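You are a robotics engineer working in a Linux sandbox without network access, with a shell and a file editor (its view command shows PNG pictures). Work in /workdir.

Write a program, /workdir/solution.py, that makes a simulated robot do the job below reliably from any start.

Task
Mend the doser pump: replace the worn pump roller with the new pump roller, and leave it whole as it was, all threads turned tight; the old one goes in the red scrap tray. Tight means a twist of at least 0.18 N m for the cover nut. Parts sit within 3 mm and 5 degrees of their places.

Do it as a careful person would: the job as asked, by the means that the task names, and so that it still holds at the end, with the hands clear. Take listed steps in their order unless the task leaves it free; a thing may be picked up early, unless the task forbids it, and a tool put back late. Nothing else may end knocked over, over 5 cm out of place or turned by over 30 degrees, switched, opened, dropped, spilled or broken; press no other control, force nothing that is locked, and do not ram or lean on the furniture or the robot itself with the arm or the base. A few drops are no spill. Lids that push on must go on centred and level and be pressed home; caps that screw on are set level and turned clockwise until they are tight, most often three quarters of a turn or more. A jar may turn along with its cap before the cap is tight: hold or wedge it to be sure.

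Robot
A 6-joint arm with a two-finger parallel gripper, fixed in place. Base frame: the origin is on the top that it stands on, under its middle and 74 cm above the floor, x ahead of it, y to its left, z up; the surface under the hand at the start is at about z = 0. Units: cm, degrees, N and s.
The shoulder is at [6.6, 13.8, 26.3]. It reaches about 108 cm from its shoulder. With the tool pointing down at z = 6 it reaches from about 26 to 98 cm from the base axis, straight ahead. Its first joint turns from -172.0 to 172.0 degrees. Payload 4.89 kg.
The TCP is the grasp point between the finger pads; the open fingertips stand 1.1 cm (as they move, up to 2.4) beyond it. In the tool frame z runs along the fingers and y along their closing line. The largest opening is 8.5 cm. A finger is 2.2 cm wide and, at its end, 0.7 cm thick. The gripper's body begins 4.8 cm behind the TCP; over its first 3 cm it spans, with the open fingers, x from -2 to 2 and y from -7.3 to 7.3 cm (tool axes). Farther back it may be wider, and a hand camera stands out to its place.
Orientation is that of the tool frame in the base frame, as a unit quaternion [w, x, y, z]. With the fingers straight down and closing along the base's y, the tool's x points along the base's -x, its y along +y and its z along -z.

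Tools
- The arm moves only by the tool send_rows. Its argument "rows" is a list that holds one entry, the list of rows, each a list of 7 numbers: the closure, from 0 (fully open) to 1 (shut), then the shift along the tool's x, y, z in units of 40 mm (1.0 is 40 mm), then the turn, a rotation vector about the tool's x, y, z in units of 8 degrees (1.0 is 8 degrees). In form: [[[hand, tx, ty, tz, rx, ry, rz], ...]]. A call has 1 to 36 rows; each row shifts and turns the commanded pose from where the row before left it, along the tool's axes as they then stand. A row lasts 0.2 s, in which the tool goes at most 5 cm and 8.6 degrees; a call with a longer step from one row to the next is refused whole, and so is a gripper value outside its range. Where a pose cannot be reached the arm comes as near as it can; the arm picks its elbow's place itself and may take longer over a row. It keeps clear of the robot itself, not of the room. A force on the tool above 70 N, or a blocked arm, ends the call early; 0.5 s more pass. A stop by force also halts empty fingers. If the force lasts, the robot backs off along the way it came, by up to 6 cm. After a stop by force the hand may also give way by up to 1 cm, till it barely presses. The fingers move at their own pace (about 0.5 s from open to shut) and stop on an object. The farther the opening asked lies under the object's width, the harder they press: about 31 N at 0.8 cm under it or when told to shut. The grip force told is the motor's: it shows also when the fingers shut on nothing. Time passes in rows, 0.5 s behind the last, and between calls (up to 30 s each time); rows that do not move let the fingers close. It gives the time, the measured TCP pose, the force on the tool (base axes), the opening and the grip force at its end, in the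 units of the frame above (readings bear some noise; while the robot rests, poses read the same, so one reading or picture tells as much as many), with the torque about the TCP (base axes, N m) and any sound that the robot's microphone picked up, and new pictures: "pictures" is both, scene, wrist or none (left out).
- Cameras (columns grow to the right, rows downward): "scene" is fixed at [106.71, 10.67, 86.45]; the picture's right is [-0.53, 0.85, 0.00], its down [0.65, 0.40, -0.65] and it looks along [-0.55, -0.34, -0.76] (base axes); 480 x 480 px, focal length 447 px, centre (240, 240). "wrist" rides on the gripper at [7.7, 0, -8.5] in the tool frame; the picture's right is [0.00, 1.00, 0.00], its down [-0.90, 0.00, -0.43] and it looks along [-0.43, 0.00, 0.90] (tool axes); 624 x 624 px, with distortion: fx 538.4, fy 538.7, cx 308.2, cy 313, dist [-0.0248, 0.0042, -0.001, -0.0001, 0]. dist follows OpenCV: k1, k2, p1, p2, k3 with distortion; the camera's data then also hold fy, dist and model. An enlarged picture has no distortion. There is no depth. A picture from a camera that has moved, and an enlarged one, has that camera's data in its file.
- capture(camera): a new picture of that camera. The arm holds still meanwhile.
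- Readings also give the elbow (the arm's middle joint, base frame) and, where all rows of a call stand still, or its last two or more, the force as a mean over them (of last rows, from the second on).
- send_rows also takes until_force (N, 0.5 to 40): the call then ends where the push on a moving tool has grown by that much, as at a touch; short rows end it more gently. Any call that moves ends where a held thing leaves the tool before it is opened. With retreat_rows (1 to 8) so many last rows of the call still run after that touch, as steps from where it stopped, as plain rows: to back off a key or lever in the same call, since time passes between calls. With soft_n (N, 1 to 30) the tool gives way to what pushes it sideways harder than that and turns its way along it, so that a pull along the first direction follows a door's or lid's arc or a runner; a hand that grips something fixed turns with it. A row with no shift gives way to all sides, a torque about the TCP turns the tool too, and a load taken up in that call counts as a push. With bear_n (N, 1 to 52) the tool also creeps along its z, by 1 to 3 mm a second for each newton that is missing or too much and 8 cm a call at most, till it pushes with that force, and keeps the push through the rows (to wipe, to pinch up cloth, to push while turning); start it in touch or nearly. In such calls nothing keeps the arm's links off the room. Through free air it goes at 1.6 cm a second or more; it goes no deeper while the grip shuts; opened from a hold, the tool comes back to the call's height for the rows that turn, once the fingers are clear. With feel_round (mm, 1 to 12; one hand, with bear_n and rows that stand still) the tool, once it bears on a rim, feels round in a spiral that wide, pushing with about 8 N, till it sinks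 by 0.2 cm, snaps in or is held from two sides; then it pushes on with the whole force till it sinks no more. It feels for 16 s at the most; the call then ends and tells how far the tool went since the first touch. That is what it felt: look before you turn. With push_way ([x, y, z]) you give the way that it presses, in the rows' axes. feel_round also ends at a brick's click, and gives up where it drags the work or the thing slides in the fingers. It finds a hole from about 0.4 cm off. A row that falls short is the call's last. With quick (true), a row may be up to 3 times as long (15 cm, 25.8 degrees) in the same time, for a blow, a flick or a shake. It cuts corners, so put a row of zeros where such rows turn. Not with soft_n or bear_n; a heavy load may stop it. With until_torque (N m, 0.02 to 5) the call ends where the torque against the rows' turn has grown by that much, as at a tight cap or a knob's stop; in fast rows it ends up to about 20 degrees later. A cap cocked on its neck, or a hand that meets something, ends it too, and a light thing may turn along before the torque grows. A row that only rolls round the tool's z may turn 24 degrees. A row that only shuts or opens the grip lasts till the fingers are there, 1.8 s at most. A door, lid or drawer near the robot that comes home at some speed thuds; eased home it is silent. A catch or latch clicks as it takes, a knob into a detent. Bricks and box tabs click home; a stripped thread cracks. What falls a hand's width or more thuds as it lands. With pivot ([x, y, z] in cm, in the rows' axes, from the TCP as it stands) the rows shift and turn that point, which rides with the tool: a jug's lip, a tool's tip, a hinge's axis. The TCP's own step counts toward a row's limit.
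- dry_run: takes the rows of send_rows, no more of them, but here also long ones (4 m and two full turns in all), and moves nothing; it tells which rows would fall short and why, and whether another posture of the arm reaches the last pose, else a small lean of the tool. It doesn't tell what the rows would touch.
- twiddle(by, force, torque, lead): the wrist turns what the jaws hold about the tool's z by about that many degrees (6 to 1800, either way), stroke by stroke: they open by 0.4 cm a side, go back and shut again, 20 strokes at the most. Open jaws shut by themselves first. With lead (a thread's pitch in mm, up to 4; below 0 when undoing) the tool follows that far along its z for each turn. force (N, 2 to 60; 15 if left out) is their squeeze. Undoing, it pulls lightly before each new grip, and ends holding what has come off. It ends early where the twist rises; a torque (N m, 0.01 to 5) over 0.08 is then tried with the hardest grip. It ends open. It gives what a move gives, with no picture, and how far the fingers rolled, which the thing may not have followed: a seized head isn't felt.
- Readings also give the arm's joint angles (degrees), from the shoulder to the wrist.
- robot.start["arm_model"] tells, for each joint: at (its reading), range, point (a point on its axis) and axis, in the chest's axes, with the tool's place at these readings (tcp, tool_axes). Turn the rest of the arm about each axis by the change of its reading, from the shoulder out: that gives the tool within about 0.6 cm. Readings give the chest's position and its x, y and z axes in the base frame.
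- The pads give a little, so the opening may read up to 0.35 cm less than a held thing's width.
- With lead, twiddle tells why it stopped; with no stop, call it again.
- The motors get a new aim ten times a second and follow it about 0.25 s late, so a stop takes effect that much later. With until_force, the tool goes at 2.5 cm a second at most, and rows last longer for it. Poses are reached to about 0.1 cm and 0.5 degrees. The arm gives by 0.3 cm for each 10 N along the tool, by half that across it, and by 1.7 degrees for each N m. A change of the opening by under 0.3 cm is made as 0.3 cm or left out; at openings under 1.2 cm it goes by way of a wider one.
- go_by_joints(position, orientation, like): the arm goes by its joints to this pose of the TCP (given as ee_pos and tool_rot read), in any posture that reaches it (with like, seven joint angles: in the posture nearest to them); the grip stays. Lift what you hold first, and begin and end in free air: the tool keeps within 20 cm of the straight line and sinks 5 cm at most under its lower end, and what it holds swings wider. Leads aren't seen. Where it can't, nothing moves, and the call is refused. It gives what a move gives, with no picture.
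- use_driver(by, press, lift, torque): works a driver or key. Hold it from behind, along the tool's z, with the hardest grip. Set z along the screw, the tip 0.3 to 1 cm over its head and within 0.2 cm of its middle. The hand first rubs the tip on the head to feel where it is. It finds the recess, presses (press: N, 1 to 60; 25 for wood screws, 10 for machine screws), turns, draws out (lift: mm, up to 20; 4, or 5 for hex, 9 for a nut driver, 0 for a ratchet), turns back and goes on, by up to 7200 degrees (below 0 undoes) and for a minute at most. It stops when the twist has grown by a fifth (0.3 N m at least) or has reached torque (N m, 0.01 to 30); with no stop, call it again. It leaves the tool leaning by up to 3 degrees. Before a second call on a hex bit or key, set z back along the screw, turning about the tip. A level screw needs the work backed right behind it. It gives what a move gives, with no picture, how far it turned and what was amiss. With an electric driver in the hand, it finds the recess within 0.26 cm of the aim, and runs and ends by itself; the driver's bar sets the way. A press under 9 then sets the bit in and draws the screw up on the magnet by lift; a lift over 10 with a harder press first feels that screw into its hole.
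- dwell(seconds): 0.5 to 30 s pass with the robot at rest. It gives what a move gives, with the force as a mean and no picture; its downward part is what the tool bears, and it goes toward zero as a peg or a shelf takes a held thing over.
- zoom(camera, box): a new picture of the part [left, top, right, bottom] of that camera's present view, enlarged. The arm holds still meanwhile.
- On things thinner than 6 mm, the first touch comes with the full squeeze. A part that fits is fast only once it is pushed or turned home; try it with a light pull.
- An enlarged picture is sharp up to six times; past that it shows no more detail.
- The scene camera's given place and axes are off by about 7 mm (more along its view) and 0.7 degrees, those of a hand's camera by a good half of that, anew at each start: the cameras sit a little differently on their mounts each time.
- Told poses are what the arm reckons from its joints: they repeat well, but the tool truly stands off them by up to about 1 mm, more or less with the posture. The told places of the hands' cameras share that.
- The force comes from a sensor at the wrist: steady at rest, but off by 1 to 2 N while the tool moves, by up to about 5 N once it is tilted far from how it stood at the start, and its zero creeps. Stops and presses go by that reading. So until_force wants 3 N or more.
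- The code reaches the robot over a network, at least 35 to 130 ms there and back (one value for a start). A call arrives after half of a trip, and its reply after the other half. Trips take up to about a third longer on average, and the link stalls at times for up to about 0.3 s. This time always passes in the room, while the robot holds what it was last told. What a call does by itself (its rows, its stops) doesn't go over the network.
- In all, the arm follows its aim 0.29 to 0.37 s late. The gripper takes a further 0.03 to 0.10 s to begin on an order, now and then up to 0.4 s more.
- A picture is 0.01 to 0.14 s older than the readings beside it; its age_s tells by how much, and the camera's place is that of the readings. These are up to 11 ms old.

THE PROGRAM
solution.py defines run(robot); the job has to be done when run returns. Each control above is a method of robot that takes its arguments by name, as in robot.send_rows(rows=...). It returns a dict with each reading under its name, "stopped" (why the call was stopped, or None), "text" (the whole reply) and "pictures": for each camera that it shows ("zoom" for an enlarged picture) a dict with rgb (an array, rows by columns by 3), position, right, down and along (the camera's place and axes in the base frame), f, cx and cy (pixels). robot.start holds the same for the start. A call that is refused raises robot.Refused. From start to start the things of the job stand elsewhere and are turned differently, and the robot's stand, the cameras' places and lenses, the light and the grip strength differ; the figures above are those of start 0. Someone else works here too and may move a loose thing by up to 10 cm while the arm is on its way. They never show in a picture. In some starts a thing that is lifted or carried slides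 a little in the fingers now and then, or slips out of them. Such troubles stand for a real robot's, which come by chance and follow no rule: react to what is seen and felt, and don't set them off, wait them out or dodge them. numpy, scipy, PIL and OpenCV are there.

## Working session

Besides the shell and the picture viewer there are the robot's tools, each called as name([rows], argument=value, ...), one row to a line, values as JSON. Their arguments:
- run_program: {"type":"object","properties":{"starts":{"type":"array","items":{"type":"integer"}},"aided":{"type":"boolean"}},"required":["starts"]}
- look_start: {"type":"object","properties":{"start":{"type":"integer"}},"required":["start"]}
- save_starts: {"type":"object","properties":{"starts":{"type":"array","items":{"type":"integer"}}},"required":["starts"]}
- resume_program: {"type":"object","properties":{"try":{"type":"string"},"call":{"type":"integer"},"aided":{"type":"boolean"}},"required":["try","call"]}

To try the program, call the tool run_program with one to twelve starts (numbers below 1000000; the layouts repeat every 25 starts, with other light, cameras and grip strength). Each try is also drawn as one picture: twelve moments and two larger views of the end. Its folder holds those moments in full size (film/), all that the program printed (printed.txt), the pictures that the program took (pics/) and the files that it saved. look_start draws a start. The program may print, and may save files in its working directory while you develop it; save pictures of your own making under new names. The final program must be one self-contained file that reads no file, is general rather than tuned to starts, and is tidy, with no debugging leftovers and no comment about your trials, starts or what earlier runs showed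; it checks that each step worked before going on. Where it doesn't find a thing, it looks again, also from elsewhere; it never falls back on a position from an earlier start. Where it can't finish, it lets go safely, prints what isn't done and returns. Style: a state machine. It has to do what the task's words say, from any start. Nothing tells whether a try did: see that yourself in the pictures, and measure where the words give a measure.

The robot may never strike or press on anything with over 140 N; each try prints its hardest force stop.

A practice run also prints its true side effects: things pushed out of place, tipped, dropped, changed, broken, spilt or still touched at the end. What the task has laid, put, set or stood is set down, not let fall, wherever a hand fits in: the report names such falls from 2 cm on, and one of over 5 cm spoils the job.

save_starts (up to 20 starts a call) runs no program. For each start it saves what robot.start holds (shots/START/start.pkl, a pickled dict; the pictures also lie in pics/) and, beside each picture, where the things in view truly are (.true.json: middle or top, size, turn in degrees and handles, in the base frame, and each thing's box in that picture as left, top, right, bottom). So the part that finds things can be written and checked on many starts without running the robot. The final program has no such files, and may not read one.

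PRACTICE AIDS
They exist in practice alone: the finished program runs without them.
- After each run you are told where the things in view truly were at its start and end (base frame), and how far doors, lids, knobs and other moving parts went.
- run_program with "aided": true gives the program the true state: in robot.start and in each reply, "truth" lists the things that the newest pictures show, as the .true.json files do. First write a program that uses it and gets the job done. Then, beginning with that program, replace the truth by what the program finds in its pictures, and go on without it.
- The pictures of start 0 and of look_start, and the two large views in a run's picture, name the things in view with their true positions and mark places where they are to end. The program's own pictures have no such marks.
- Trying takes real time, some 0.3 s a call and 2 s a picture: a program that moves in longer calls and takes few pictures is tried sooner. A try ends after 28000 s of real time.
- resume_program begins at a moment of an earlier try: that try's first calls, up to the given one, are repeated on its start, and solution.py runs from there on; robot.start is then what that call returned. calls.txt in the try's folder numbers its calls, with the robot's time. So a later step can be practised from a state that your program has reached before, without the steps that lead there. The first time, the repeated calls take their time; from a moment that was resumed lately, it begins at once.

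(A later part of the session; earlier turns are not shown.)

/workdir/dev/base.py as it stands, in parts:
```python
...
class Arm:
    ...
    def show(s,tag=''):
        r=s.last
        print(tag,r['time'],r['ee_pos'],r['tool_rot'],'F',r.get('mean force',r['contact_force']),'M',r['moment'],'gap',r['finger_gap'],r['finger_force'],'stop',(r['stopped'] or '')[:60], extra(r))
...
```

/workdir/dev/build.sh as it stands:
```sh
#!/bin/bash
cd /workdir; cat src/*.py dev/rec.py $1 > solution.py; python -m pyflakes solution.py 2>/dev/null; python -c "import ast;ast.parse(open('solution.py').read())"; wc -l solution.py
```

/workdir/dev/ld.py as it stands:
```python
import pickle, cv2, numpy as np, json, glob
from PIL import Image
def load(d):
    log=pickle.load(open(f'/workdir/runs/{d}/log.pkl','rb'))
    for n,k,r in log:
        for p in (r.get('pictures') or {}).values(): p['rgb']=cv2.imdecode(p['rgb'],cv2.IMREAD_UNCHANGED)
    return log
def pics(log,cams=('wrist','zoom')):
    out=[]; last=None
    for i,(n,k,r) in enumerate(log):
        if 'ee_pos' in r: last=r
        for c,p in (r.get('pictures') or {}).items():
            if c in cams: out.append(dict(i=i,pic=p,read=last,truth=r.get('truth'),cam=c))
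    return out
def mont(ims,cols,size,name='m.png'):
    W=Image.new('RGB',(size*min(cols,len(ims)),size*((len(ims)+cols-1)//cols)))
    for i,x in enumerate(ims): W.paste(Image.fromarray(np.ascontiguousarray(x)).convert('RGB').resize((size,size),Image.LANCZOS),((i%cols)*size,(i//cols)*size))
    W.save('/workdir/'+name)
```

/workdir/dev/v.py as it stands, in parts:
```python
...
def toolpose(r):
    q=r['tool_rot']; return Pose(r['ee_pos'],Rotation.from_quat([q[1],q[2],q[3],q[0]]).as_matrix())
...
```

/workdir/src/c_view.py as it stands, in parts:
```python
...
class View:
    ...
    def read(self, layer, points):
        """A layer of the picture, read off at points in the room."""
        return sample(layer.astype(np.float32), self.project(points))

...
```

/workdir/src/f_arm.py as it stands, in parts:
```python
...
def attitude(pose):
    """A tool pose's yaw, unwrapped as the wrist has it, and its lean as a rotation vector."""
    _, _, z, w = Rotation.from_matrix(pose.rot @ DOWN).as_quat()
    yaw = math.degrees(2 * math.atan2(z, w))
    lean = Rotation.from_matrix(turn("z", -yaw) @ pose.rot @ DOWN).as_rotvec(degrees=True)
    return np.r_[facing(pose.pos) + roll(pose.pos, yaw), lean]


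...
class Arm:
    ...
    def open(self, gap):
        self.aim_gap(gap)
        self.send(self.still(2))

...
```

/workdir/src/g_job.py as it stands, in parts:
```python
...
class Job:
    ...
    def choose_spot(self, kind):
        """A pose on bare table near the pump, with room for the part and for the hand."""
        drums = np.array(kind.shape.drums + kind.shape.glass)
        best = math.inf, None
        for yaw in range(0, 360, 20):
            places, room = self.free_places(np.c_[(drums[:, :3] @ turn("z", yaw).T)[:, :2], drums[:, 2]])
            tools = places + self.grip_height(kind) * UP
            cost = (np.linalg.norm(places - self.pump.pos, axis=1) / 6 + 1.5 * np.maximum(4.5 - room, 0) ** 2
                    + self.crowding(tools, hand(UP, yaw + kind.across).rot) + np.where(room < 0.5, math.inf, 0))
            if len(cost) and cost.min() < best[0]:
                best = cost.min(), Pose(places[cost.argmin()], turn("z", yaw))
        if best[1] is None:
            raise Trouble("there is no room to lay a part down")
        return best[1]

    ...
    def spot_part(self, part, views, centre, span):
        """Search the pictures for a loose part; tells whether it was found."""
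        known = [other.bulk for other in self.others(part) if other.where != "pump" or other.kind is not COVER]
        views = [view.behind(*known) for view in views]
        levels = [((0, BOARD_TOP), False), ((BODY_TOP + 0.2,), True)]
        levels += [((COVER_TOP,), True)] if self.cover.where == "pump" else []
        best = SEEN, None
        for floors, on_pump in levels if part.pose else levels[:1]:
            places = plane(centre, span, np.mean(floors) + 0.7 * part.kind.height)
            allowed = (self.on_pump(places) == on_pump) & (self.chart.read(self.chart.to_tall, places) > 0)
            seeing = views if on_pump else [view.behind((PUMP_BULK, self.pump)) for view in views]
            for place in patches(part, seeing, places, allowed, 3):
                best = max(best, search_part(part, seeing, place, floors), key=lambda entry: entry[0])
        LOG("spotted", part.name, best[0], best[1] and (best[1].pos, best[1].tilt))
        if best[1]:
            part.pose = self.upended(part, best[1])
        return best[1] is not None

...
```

View /workdir/m.png

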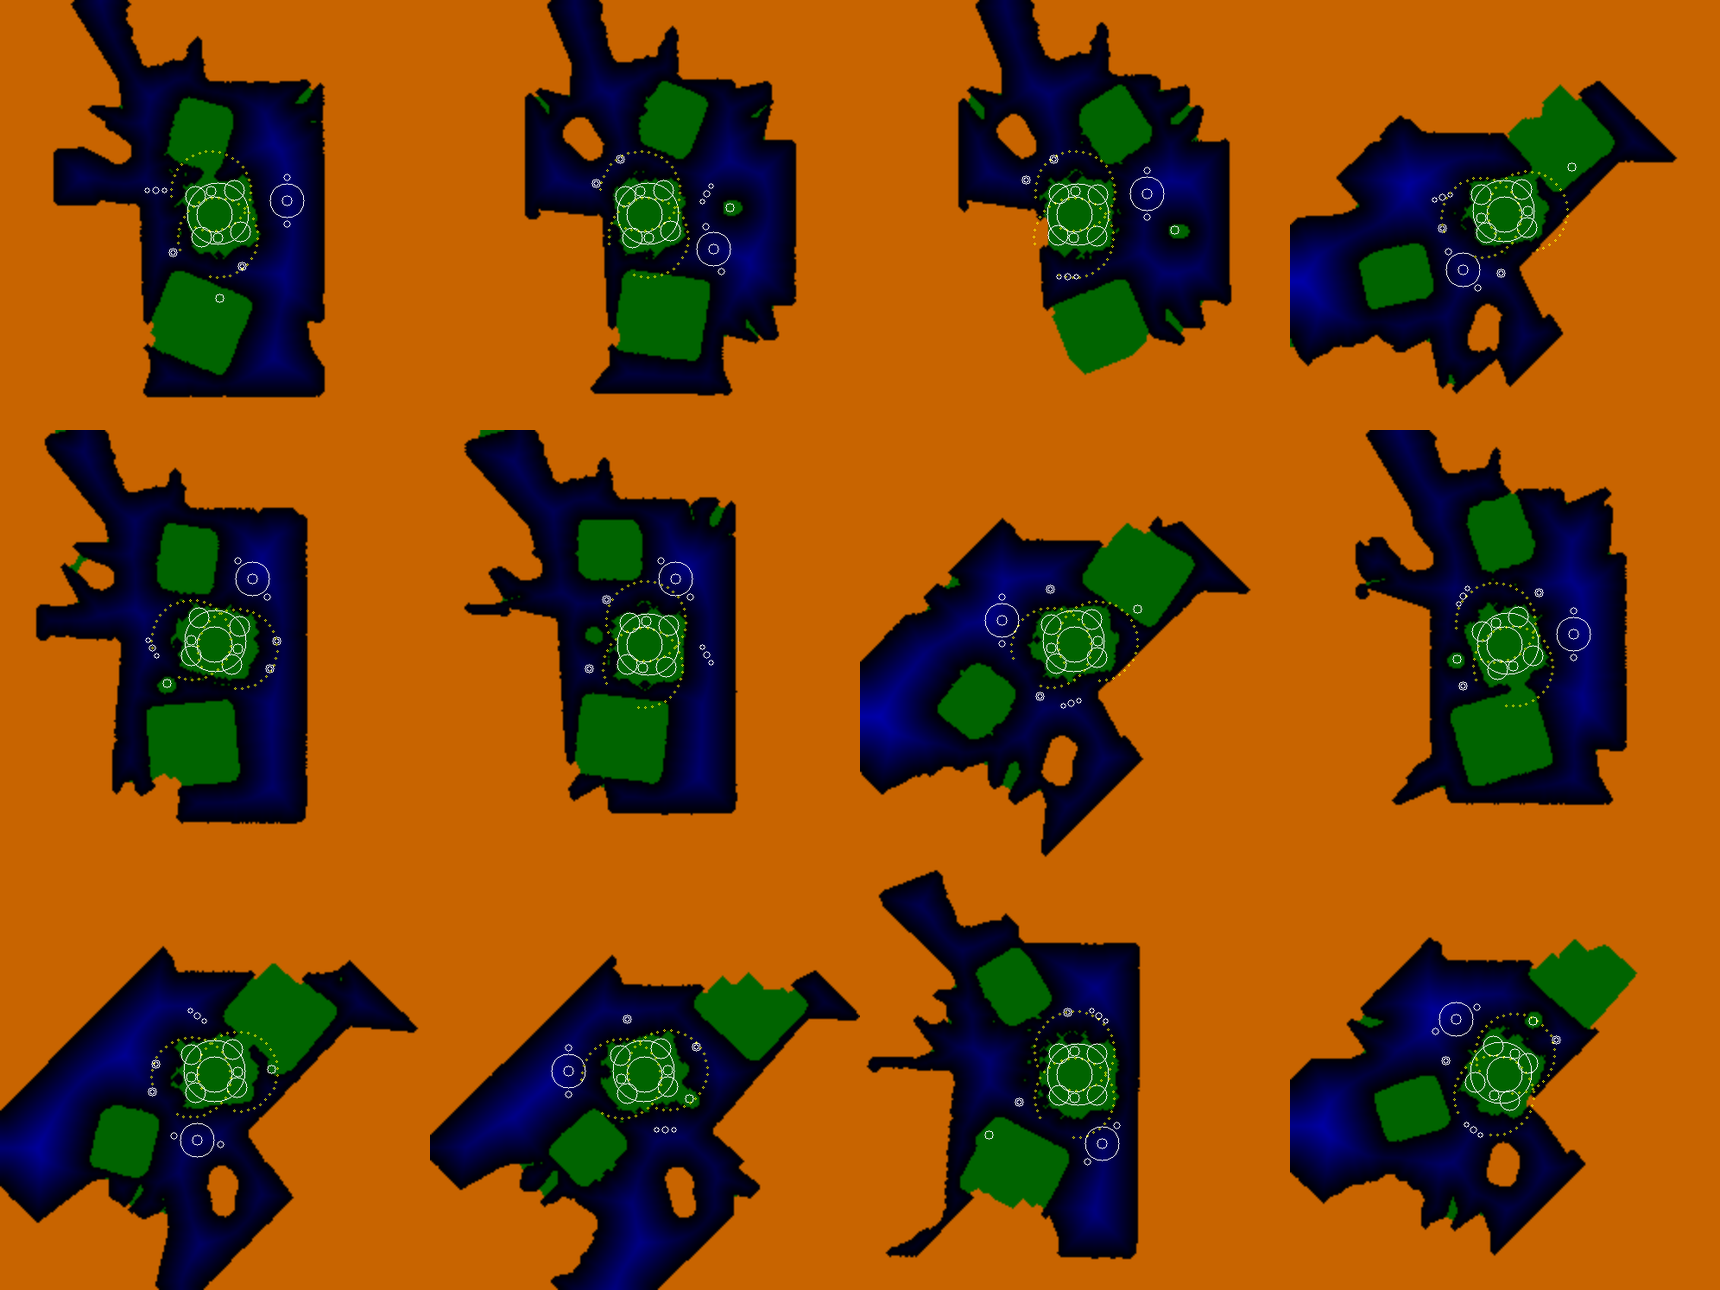

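```bash
cd /workdir; python - <<'E'
s=open('src/g_job.py').read()
s=s.replace("/ 6 + 1.5 * np.maximum(4.5 - room, 0) ** 2","/ 8 + 0.5 * np.maximum(6 - room, 0) ** 2")
s=s.replace("seeing, places, allowed, 3)","seeing, places, allowed, 5)")
open('src/g_job.py','w').write(s)
E
dev/build.sh
```

```text
1332 solution.py
```

run_program(starts=[0,3,5], aided=true)

```text
start 0: the program ran to its end; ended at 530 s after 269 calls; force stops 0; side effects: none; picture: runs/010_start0/film.png
truly, at the start (base frame, cm): doser pump middle [53.8, -18.3, 4.8], turned -172.0 degrees; pump roller middle [78.2, -17.8, 2.0], turned 27.0 degrees; pump roller middle [54.3, -21.8, 7.4], turned -172.0 degrees; rotor bridge middle [54.0, -19.3, 9.7], turned -172.0 degrees; pump cover middle [54.0, -19.3, 9.4], turned -172.0 degrees; cover nut middle [60.7, -18.3, 9.6], turned -172.0 degrees; cover nut middle [47.3, -20.3, 9.6], turned -172.0 degrees; worn pump roller middle [53.6, -16.8, 7.4], turned -172.0 degrees; doser scrap tray top [31.5, -23.2, 0.4], turned 164.0 degrees
truly, at the end (base frame, cm): doser pump middle [53.9, -18.2, 4.8], turned -172.0 degrees; pump roller middle [53.7, -16.7, 7.4], turned -40.0 degrees; pump roller middle [54.4, -21.7, 7.4], turned -172.0 degrees; rotor bridge middle [54.0, -19.2, 9.7], turned -172.0 degrees; pump cover middle [54.0, -19.2, 9.4], turned -171.0 degrees; cover nut middle [70.0, -9.4, 1.9], turned 82.0 degrees; cover nut middle [48.2, -24.7, 6.9], turned -174.0 degrees; worn pump roller middle [31.5, -23.3, 1.6], turned -91.0 degrees; doser scrap tray top [31.5, -23.2, 0.4], turned 164.0 degrees; red scrap tray middle [31.5, -23.2, 1.5], turned 164.0 degrees; amber cup middle [35.5, -47.0, 4.6], turned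 -4.0 degrees; yellow parts board middle [84.6, -24.1, 1.1], turned 157.0 degrees; doser pump leaflet middle [73.0, -51.0, 13.3], turned -179.0 degrees
Not finished: a cover nut could not be gripped.
Not done: cover nut 1 to pump
Not done: cover nut 2 to pump
real 803 retries 3

start 3: the program ran to its end; ended at 679 s after 329 calls; force stops 0; side effects: none; picture: runs/010_start3/film.png
truly, at the start (base frame, cm): doser pump middle [37.9, 3.1, 4.8], turned -82.0 degrees; pump roller middle [25.1, 22.7, 2.0], turned -127.0 degrees; pump roller middle [41.4, 3.5, 7.4], turned -82.0 degrees; rotor bridge middle [38.9, 3.2, 9.7], turned -82.0 degrees; pump cover middle [38.9, 3.2, 9.4], turned -82.0 degrees; cover nut middle [38.0, 9.9, 9.6], turned -82.0 degrees; cover nut middle [39.8, -3.6, 9.6], turned -82.0 degrees; worn pump roller middle [36.4, 2.9, 7.4], turned -82.0 degrees; doser scrap tray top [56.0, -26.8, 0.4], turned -77.0 degrees; red scrap tray middle [56.0, -26.8, 1.5], turned -77.0 degrees; amber cup middle [68.2, -1.7, 4.6], turned 131.0 degrees
truly, at the end (base frame, cm): doser pump middle [37.9, 3.1, 4.8], turned -82.0 degrees; pump roller middle [41.4, 3.5, 7.4], turned -82.0 degrees; rotor bridge middle [38.9, 3.2, 9.7], turned -82.0 degrees; pump cover middle [39.0, 3.1, 9.4], turned -82.0 degrees; cover nut middle [50.0, -11.8, 1.9], turned 123.0 degrees; cover nut middle [42.7, -24.3, 1.1], turned 169.0 degrees; worn pump roller middle [56.3, -27.0, 1.6], turned 122.0 degrees; doser scrap tray top [56.0, -26.8, 0.4], turned -77.0 degrees; red scrap tray middle [56.0, -26.8, 1.5], turned -77.0 degrees; amber cup middle [68.2, -1.7, 4.6], turned 131.0 degrees
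Not finished: the cover nut 1 could not be gripped.
Not done: cover nut 1 to pump
Not done: cover nut 2 to pump
real 944 retries 9

start 5: the program ran to its end; ended at 186 s after 81 calls; force stops 0; side effects: none; picture: runs/010_start5/film.png
truly, at the start (base frame, cm): doser pump middle [58.1, -13.0, 4.8], turned 176.0 degrees; pump roller middle [55.1, -28.3, 1.2], turned 47.0 degrees; pump roller middle [57.8, -16.5, 7.4], turned 176.0 degrees; rotor bridge middle [58.0, -14.0, 9.7], turned 176.0 degrees; pump cover middle [58.0, -14.0, 9.4], turned 176.0 degrees; cover nut middle [64.8, -14.4, 9.6], turned 176.0 degrees; cover nut middle [51.2, -13.5, 9.6], turned 176.0 degrees; worn pump roller middle [58.2, -11.5, 7.4], turned 176.0 degrees; doser scrap tray top [31.4, -23.7, 0.4], turned 89.0 degrees; yellow parts board middle [84.4, -20.7, 1.1], turned 173.0 degrees
truly, at the end (base frame, cm): doser pump middle [58.0, -12.9, 4.8], turned 176.0 degrees; pump roller middle [55.1, -28.3, 1.2], turned 47.0 degrees; pump roller middle [57.8, -16.4, 7.4], turned 176.0 degrees; rotor bridge middle [58.0, -13.9, 9.7], turned 176.0 degrees; pump cover middle [58.0, -13.9, 9.4], turned 176.0 degrees; cover nut middle [64.7, -14.4, 9.6], turned 176.0 degrees; cover nut middle [66.1, -31.0, 1.9], turned -94.0 degrees; worn pump roller middle [58.1, -11.4, 7.4], turned 176.0 degrees; yellow parts board middle [84.4, -20.7, 1.1], turned 173.0 degrees; doser pump leaflet middle [72.2, -48.6, 13.3], turned -177.0 degrees; red scrap tray middle [31.4, -23.7, 1.5], turned 89.0 degrees
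Not finished: the pump has moved.
Not done: cover nut 2 to loose
Not done: cover to loose
Not done: rotor bridge to loose
Not done: worn roller to tray
Not done: new roller to pump
Not done: rotor bridge to pump
Not done: cover to pump
Not done: cover nut 1 to pump
Not done: cover nut 2 to pump
real 317 retries 1
```

```bash
cd /workdir; cat runs/010_start0/trace.txt | cut -c1-200
```

```text
  22 survey 0.24 [54.16 -19.27 0.00] -171.67 [0.27 0.02 0.18 -0.01 0.00 0.00] 0.67
  22 spotted new roller 1.00 [[78.42 -17.74 0.85] 0.00]
  22 spot cover [45.16 1.73 0.00] 0.00
  22 spot rotor bridge [44.16 -36.27 0.00] 100.00
  22 spot cover nut 2 [70.16 -9.27 0.00] 0.00
  22 spot cover nut 1 [60.16 -0.27 0.00] 0.00
  22 STEP cover nut 1 loose
  25 pump [-0.02 -0.01] -0.06 0.66
  28 grasped 2.57 [-0.07 -0.06 -0.01] [-1.80 -2.20 1.20]
  50 pull True 0.00 [-2.90 -2.20 0.40]
  57 pull True 0.00 [-4.30 -1.30 1.10]
  64 pull True 0.00 [-1.20 -0.40 0.30]
  71 pull False 0.39 [-0.20 -0.20 -0.10]
  71 off 2399.98
  74 held [0.84 0.68 0.72] [-0.03 -0.00 0.21] [-0.14 2.27 0.00]
  77 set down False True [-0.08 0.01 0.00] [0.10 -0.50 0.50]
  79 STEP cover nut 2 loose
  82 pump [-0.03 0.05] -0.16 0.61
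  85 grasped 2.59 [-0.03 -0.05 0.04] [-0.50 -2.80 0.70]
 107 pull True 0.00 [-0.30 -0.10 -0.30]
 114 pull True 0.00 [-1.20 -0.70 0.30]
 121 pull True -0.02 [-0.20 0.20 0.00]
 128 pull False 0.40 [0.10 -0.30 -0.30]
 128 off 2400.51
 131 held [0.87 0.69 0.84] [-0.05 0.01 0.14] [-0.11 -0.87 -0.00]
 134 set down False True [0.01 -0.05 0.02] [0.30 -0.10 0.80]
 136 STEP cover loose
 138 pump [0.06 0.02] 0.41 0.62
 141 grasped 3.40 [-0.01 -0.02 -0.09] [0.00 0.00 0.50]
 144 held [0.71 0.71 0.44] [0.01 -0.06 -0.06] [-0.06 -0.45 0.01]
 147 set down False True [0.02 -0.01 0.02] [0.00 0.20 0.20]
 149 STEP rotor bridge loose
 151 pump [-0.00 0.02] 0.01 0.85
 154 grasped 2.19 [0.00 -0.05 -0.00] [-2.70 -0.30 1.00]
 157 held [0.78 0.77 0.74] [-0.12 0.04 0.10] [-0.00 -0.18 -0.17]
 160 set down False True [-0.04 -0.04 -0.08] [0.00 -0.20 0.50]
 162 STEP worn roller tray
 164 pump [0.02 0.01] 0.06 0.84
 167 grasped 2.48 [-0.06 0.04 0.03] [-2.90 -1.60 0.60]
 176 held [0.71 0.68 0.82] [0.13 0.02 -0.21] [0.06 -7.79 -0.00]
 179 set down False True [-0.00 0.01 0.41] [-0.50 0.30 -0.40]
 181 STEP new roller pump
 185 examine 0.91 [-0.05 -0.03 -0.05] 0.00
 187 approach 0.90 [-0.02 -0.03 -0.05]
 190 grasped 2.48 [-0.01 0.05 -0.02] [0.00 -0.20 0.00]
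 193 held [0.55 0.49 0.47] [-0.01 0.07 0.03] [0.17 -0.42 -0.00]
 193 pump [0.02 -0.01] -0.08 0.78
 194 over [0.03 -0.01 3.75] [-0.12 0.03 0.18]
 195 seat 2.93 [-0.00 -0.05 2.93] [-1.70 -1.60 0.80] stopped in row 10: the force on the tool changed by as much as was asked; the commanded pose now lies on the row's line, as far along as the tool g
 196 retry new roller does not go on
 198 held [0.75 0.57 0.62] [0.01 0.06 0.06] [0.11 0.02 0.00]
 198 pump [-0.01 0.01] 0.02 0.83
 199 over [0.07 0.08 3.75] [-0.11 0.15 -0.31]
 200 seat 2.80 [0.01 -0.01 2.80] [-0.50 -1.40 0.60] stopped in row 10: the force on the tool changed by as much as was asked; the commanded pose now lies on the row's line, as far along as the tool go
 201 retry new roller does not go on
 203 held [0.78 0.67 0.69] [0.01 0.03 -0.04] [0.00 0.36 0.00]
 203 pump [0.01 -0.00] 0.01 0.83
 204 over [0.04 0.00 3.73] [0.24 0.20 0.25]
 205 seat -0.08 [-0.01 -0.04 -0.08] [0.10 -0.30 0.90] stopped in row 34: the force on the tool changed by as much as was asked; the commanded pose now lies on the row's line, as far along as the tool 
 209 pump [0.01 -0.00] -0.03 0.79
 209 check 0.85 0.83 [0.01 -0.02 -0.08] 0.27
 209 STEP rotor bridge pump
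 213 examine 0.78 [-0.03 0.00 0.06] 0.32
 215 approach 0.79 [0.00 0.03 -0.04]
 218 grasped 2.19 [-0.02 0.02 -0.06] [-0.10 -0.40 0.80]
 221 held [0.77 0.53 0.77] [0.02 -0.07 0.07] [-0.14 -0.96 -0.23]
 221 pump [-0.04 -0.00] 0.03 0.86
 222 over [0.02 0.05 1.30] [-0.25 0.03 0.19]
 223 seat -0.10 [0.01 0.02 -0.10] [0.00 0.20 0.60] stopped in row 14: the force on the tool changed by as much as was asked; the commanded pose now lies on the row's line, as far along as the tool got
 227 pump [0.01 0.02] 0.01 0.79
 227 check 0.72 0.84 [0.01 -0.01 -0.02] 0.61
 227 STEP cover pump
 231 examine 0.84 [0.02 0.09 0.02] 0.36
 233 approach 0.88 [-0.03 0.01 0.00]
 236 grasped 3.40 [-0.02 -0.09 0.03] [0.20 -0.50 0.30]
 239 held [0.80 0.80 0.67] [-0.01 0.07 -0.01] [-0.00 -0.75 0.07]
 239 pump [0.01 -0.00] -0.06 0.67
 240 over [-0.00 -0.01 2.41] [0.15 -0.20 0.10]
 241 seat 0.06 [0.01 -0.02 0.06] [0.10 0.10 0.70] stopped in row 21: the force on the tool changed by as much as was asked; the commanded pose now lies on the row's line, as far along as the tool got
 245 pump [0.01 -0.03] -0.02 0.67
 245 check 0.67 0.74 [0.01 -0.02 -0.00] 0.38
 245 STEP cover nut 1 pump
 249 examine 0.77 [0.02 0.02 0.04] 0.13
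 251 approach 0.94 [-0.02 -0.01 -0.03]
 254 grasped 2.57 [0.01 -0.05 0.05] [-0.20 -0.20 1.00]
 257 held [0.76 0.48 0.44] [-0.04 -0.06 0.04] [-0.37 -0.89 -0.00]
 257 pump [-0.01 0.04] 0.09 0.64
 258 over [-0.04 0.02 1.91] [0.12 -0.10 -0.18]
 259 seat 1.25 [0.03 0.01 1.25] [-0.40 -0.10 0.80] stopped in row 8: the force on the tool changed by as much as was asked; the commanded pose now lies on the row's line, as far along as the tool got
 260 retry cover nut 1 does not go on
 262 held [0.70 0.77 0.56] [-0.97 -0.00 -0.73] [0.02 -25.77 -0.00]
 262 pump [0.01 -0.02] 0.00 0.66
 263 over [0.00 -0.08 1.92] [0.13 0.35 -0.09]
 264 seat 0.88 [0.00 -0.14 0.88] [-0.70 -0.60 1.50] stopped in row 13: the force on the tool changed by as much as was asked; the commanded pose now lies on the row's line, as far along as the tool go
 265 stroke 299.97 False [47.30 -19.38 12.81] [-0.70 -2.20 4.00]
```

```bash
cd /workdir; grep -v " pull " runs/010_start3/trace.txt | cut -c1-150 | tail -n +28; echo; tail -12 runs/010_start5/trace.txt | cut -c1-150; head -2 runs/010_start5/trace.txt
```

```text
 160 set down False True [-0.01 0.02 -0.10] [0.00 -0.20 0.60]
 162 STEP worn roller tray
 164 pump [0.01 -0.01] -0.06 0.80
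 167 grasped 2.48 [0.05 0.00 0.02] [0.20 0.20 -0.30]
 176 held [0.78 0.79 0.80] [0.12 0.03 -0.02] [0.03 -0.89 0.00]
 179 set down False True [0.04 -0.03 -0.05] [0.10 -0.40 0.00]
 181 STEP new roller pump
 185 examine 0.91 [0.07 0.04 0.03] 0.00
 187 approach 0.90 [0.01 0.07 -0.03]
 190 grasped 2.48 [-0.01 -0.01 -0.01] [0.10 0.00 -0.10]
 193 held [0.65 0.56 0.52] [-0.11 -0.04 0.05] [-0.07 1.46 0.00]
 193 pump [0.00 -0.02] 0.07 0.76
 194 over [0.07 -0.06 3.69] [0.08 0.14 0.38]
 195 seat -0.06 [0.08 0.00 -0.06] [0.00 -0.30 -0.10] stopped in row 34: the force on the tool changed by as much as was asked; the commanded pose now 
 199 pump [-0.02 0.03] 0.01 0.79
 199 check 0.70 0.69 [0.01 0.00 -0.01] 0.36
 199 STEP rotor bridge pump
 203 examine 0.79 [0.03 -0.14 0.09] 0.36
 205 approach 0.74 [-0.02 0.06 -0.07]
 208 grasped 2.20 [-0.03 0.01 0.03] [0.60 -0.60 0.80]
 211 held [0.38 0.70 0.55] [-0.26 -0.00 -0.02] [-0.04 0.26 0.24]
 211 pump [0.02 -0.03] 0.03 0.70
 212 over [0.05 -0.01 1.27] [0.09 0.06 -0.24]
 213 seat -0.07 [0.10 0.01 -0.07] [0.20 0.10 0.20] stopped in row 14: the force on the tool changed by as much as was asked; the commanded pose now li
 217 pump [-0.04 0.01] 0.05 0.73
 217 check 0.68 0.74 [0.05 -0.02 -0.07] 0.44
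 217 STEP cover pump
 221 examine 0.76 [0.06 -0.09 -0.10] 0.27
 223 approach 0.68 [-0.02 0.08 0.03]
 226 grasped 3.40 [0.00 -0.06 0.11] [0.40 0.20 0.10]
 229 held [0.58 0.60 0.31] [-0.04 -0.01 -0.04] [-0.11 -0.07 -0.29]
 229 pump [0.01 -0.01] -0.01 0.61
 230 over [-0.07 0.02 2.40] [-0.15 -0.42 0.26]
 231 seat 0.10 [-0.04 -0.02 0.10] [0.60 -0.30 0.10] stopped in row 22: the force on the tool changed by as much as was asked; the commanded pose now l
 235 pump [0.02 -0.01] -0.06 0.59
 235 check 0.62 0.65 [0.00 -0.01 0.00] 0.40
 235 STEP cover nut 1 pump
 239 examine 0.83 [0.03 -0.02 -0.02] 0.16
 241 approach 0.01 [0.05 0.01 -0.00]
 241 retry cover nut 1 was not where it had been seen
 245 examine 0.00 [0.02 -0.00 0.00] 0.16
 245 spotted cover nut 1 0.86 [[42.28 -26.16 0.92] 81.02]
 247 approach 0.70 [-0.03 0.02 -0.08]
 250 grasp None 0.00
 252 retry cover nut 1 could not be gripped
 256 examine 0.79 [0.01 -0.01 0.01] 79.56
 258 approach 0.85 [0.00 0.00 -0.03]
 261 grasp None 0.00
 263 retry cover nut 1 could not be gripped
 267 examine 0.81 [-0.00 -0.01 0.03] 79.71
 269 approach 0.74 [-0.00 0.06 -0.06]
 272 grasp None 0.00
 274 retry cover nut 1 could not be gripped
 278 examine 0.81 [0.00 -0.06 0.04] 79.65
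 280 approach 0.85 [0.01 0.00 -0.04]
 283 grasp None 0.00
 285 retry cover nut 1 could not be gripped
 289 examine 0.80 [-0.02 0.03 0.02] 79.34
 291 approach 0.70 [0.02 0.04 -0.04]
 294 grasp None 0.00
 296 retry cover nut 1 could not be gripped
 300 examine 0.81 [-0.02 -0.06 0.05] 79.67
 302 approach 0.87 [0.01 0.00 -0.03]
 305 grasp None 0.00
 307 retry cover nut 1 could not be gripped
 311 examine 0.82 [0.00 0.00 -0.00] 79.74
 313 approach 0.66 [0.02 0.07 -0.02]
 316 grasp None 0.00
 318 retry cover nut 1 could not be gripped
 322 examine 0.81 [-0.03 -0.06 0.06] 79.61
 324 approach 0.87 [0.01 -0.02 -0.04]
 327 grasp None 0.00
 329 retry cover nut 1 could not be gripped

  25 pump [-0.02 0.24] -0.08 0.57
  28 grasped 2.56 [0.04 0.02 -0.02] [-0.90 -2.50 0.70]
  50 pull True 0.00 [-3.80 -0.20 0.60]
  57 pull True 0.00 [-2.80 -0.80 0.10]
  64 pull True 0.00 [-2.80 -1.10 -0.10]
  71 pull False 0.33 [-0.90 -0.30 -1.60]
  71 off 2401.10
  74 held [0.81 0.80 0.63] [-0.24 0.03 0.11] [-0.01 -0.33 0.00]
  77 set down False True [0.05 -0.02 0.10] [0.60 0.00 0.20]
  79 STEP cover nut 2 loose
  81 pump [-0.08 -0.16] 0.05 0.20
  81 retry cover nut 2 was not in its place
  22 survey 0.24 [58.15 -14.00 0.00] 178.21 [-0.36 0.10 0.21 -0.00 0.01 -0.03] 0.64
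  22 spotted new roller 0.84 [[55.79 -28.42 0.04] 0.00]
```

```bash
cd /workdir; cat > dev/show.py <<'E'
# show.py run from to [size]: pictures between calls, and a list of the calls
import sys; exec(open('/workdir/dev/v.py').read())
def calls(log,a,b,names=None):
    for i in range(a,min(b+1,len(log))):
        n,k,r=log[i]
        o={x:y for x,y in k.items() if x!='rows'}
        s=f"{i} {n} {len(k['rows'][0]) if 'rows' in k else ''} {o or ''} "
        if 'ee_pos' in r: s+=f"t={r['time']} {r['ee_pos']} yaw {attitude(toolpose(r))[0]:.0f} F{r['contact_force']} M{r['moment']} gap {r['finger_gap']} "
        if r.get('stopped'): s+=r['stopped'][:70]
        if r.get('sound'): s+=' SOUND '+str(r['sound'])
        if names and r.get('truth'): s+=' '.join(f"{t['name']}{t['centre']}y{t['yaw']}t{t['tilt']}" for t in r['truth'] if t['name'] in names)
        print(s)
if __name__=='__main__':
    log=load(sys.argv[1]); a,b=int(sys.argv[2]),int(sys.argv[3]); calls(log,a,b,sys.argv[4:])
    ims=[p['pic']['rgb'] for p in pics(log,('wrist','scene','zoom')) if a<=p['i']<=b]
    if ims: mont(ims,min(len(ims),4),440)
E
python dev/show.py 010_start0 251 266 'cover nut'; cp m.png m1.png; python dev/show.py 010_start3 235 247 'cover nut'
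```

```text
251 capture  {'camera': 'wrist'} cover nut[70.0, -9.4, 1.9]y82.0t0 cover nut[59.9, -0.3, 1.9]y92.0t0
252 send_rows 3  t=495.5 [60.01, -0.26, 6.98] yaw 75 F[0.0, -0.6, 0.6] M[0.09, -0.03, 0.0] gap 3.81 cover nut[70.0, -9.4, 1.9]y82.0t0 cover nut[59.9, -0.3, 1.9]y92.0t0
253 send_rows 8 {'until_force': 5.0} t=497.7 [60.08, -0.29, 5.04] yaw 75 F[-0.1, -0.3, 0.6] M[0.05, -0.04, 0.0] gap 3.81 cover nut[70.0, -9.4, 1.9]y82.0t0 cover nut[59.9, -0.3, 1.9]y92.0t0
254 send_rows 2  t=499.0 [60.08, -0.29, 5.05] yaw 75 F[-0.2, -0.2, 1.0] M[0.03, -0.04, 0.0] gap 2.57 cover nut[70.0, -9.4, 1.9]y82.0t0 cover nut[60.0, -0.3, 1.9]y91.0t0
255 send_rows 9 {'until_force': 40.0} t=501.4 [60.09, -0.29, 8.67] yaw 75 F[0.4, -0.8, 0.0] M[0.12, 0.03, 0.0] gap 2.57 cover nut[70.0, -9.4, 1.9]y82.0t0 cover nut[60.0, -0.3, 5.5]y91.0t0
256 send_rows 16  t=505.3 [47.39, -20.23, 15.7] yaw 97 F[-0.4, -0.6, 0.1] M[0.07, -0.08, -0.01] gap 2.57 cover nut[70.0, -9.4, 1.9]y82.0t0 cover nut[47.3, -20.2, 12.6]y113.0t0
257 capture  {'camera': 'wrist'} cover nut[70.0, -9.4, 1.9]y82.0t0 cover nut[47.3, -20.2, 12.6]y113.0t0
258 send_rows 3  t=506.8 [47.35, -20.15, 14.68] yaw 97 F[0.0, -0.3, 0.3] M[0.06, -0.03, 0.0] gap 2.57 cover nut[70.0, -9.4, 1.9]y82.0t0 cover nut[47.3, -20.2, 11.6]y113.0t1
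259 send_rows 22 {'until_force': 4.0} t=509.0 [47.42, -20.16, 14.02] yaw 97 F[-0.4, -0.1, 0.8] M[0.01, -0.04, 0.0] gap 2.57 stopped in row 8: the force on the tool changed by as much as was askecover nut[70.0, -9.4, 1.9]y82.0t0 cover nut[47.4, -20.2, 10.9]y113.0t1
260 send_rows 4  t=510.4 [47.42, -20.15, 15.72] yaw 98 F[0.1, -0.1, 0.2] M[0.01, -0.02, -0.02] gap 2.57 cover nut[70.0, -9.4, 1.9]y82.0t0 cover nut[47.4, -20.2, 12.6]y114.0t1
261 send_rows 7  t=512.5 [47.34, -20.17, 15.83] yaw 97 F[0.0, -0.1, 0.1] M[0.03, -0.03, -0.02] gap 2.57 cover nut[70.0, -9.4, 1.9]y82.0t0 cover nut[47.3, -20.2, 12.7]y113.0t1
262 capture  {'camera': 'wrist'} cover nut[70.0, -9.4, 1.9]y82.0t0 cover nut[47.3, -20.2, 12.7]y113.0t1
263 send_rows 6  t=514.6 [47.28, -19.27, 13.97] yaw 97 F[-0.8, 1.4, 1.6] M[-0.05, -0.13, 0.05] gap 2.57 cover nut[70.0, -9.4, 1.9]y82.0t0 cover nut[47.4, -20.6, 11.2]y115.0t26
264 send_rows 22 {'until_force': 4.0} t=517.8 [47.28, -19.33, 12.93] yaw 97 F[-0.7, -0.6, 1.5] M[-0.23, -0.16, 0.07] gap 2.57 stopped in row 13: the force on the tool changed by as much as was askcover nut[70.0, -9.4, 1.9]y82.0t0 cover nut[47.4, -20.7, 10.1]y115.0t27
265 send_rows 15 {'until_torque': 0.12} t=521.8 [47.3, -19.38, 12.81] yaw -203 F[-0.7, -2.2, 4.0] M[-0.27, -0.17, 0.07] gap 2.57 cover nut[70.0, -9.4, 1.9]y82.0t0 cover nut[47.4, -20.8, 10.0]y175.0t27
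266 send_rows 2  t=523.5 [47.3, -19.38, 12.81] yaw -203 F[-1.1, 1.8, 1.8] M[-0.11, -0.14, 0.07] gap 3.65 cover nut[70.0, -9.4, 1.9]y82.0t0 cover nut[48.2, -24.7, 6.9]y-174.0t78
235 capture  {'camera': 'wrist'} cover nut[50.0, -11.8, 1.9]y123.0t0 cover nut[44.0, -15.9, 1.9]y152.0t0
236 send_rows 12  t=515.2 [44.02, -15.92, 20.95] yaw 33 F[0.3, 0.1, 0.0] M[0.01, 0.05, 0.01] gap 6.52 cover nut[50.0, -11.8, 1.9]y123.0t0 cover nut[44.0, -15.9, 1.9]y152.0t0
237 capture  {'camera': 'wrist'} cover nut[50.0, -11.8, 1.9]y123.0t0 cover nut[44.0, -15.9, 1.9]y152.0t0
238 send_rows 9  t=517.9 [44.03, -15.93, 20.94] yaw -116 F[0.4, 0.4, -0.2] M[-0.06, 0.05, 0.02] gap 6.52 cover nut[50.0, -11.8, 1.9]y123.0t0 cover nut[44.0, -15.9, 1.9]y152.0t0
239 capture  {'camera': 'wrist'} cover nut[50.0, -11.8, 1.9]y123.0t0 cover nut[44.0, -15.9, 1.9]y152.0t0
240 send_rows 11  t=521.4 [44.02, -15.96, 9.03] yaw -135 F[0.5, -0.2, 0.0] M[0.04, 0.05, 0.02] gap 6.52 cover nut[50.0, -11.8, 1.9]y123.0t0 cover nut[42.5, -24.3, 1.1]y169.0t78
241 capture  {'camera': 'wrist'} cover nut[50.0, -11.8, 1.9]y123.0t0 cover nut[42.8, -24.3, 1.1]y170.0t79
242 send_rows 11  t=524.6 [44.1, -15.89, 21.01] yaw -117 F[0.4, -0.3, -0.4] M[0.06, 0.03, 0.01] gap 6.52 cover nut[50.0, -11.8, 1.9]y123.0t0 cover nut[42.7, -24.3, 1.1]y169.0t79
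243 capture  {'camera': 'wrist'} cover nut[50.0, -11.8, 1.9]y123.0t0 cover nut[42.7, -24.3, 1.1]y169.0t79
244 send_rows 9  t=527.4 [44.12, -15.89, 21.01] yaw 33 F[0.1, -0.1, -0.3] M[0.03, 0.01, 0.01] gap 6.52 cover nut[50.0, -11.8, 1.9]y123.0t0 cover nut[42.7, -24.3, 1.1]y169.0t79
245 capture  {'camera': 'wrist'} cover nut[50.0, -11.8, 1.9]y123.0t0 cover nut[42.7, -24.3, 1.1]y169.0t79
246 send_rows 14  t=539.4 [42.19, -26.12, 9.94] yaw 75 F[0.3, -0.1, 0.1] M[0.04, 0.03, 0.03] gap 6.52 cover nut[50.0, -11.8, 1.9]y123.0t0 cover nut[42.7, -24.3, 1.1]y169.0t79
247 capture  {'camera': 'wrist'} cover nut[50.0, -11.8, 1.9]y123.0t0 cover nut[42.7, -24.3, 1.1]y169.0t79
```

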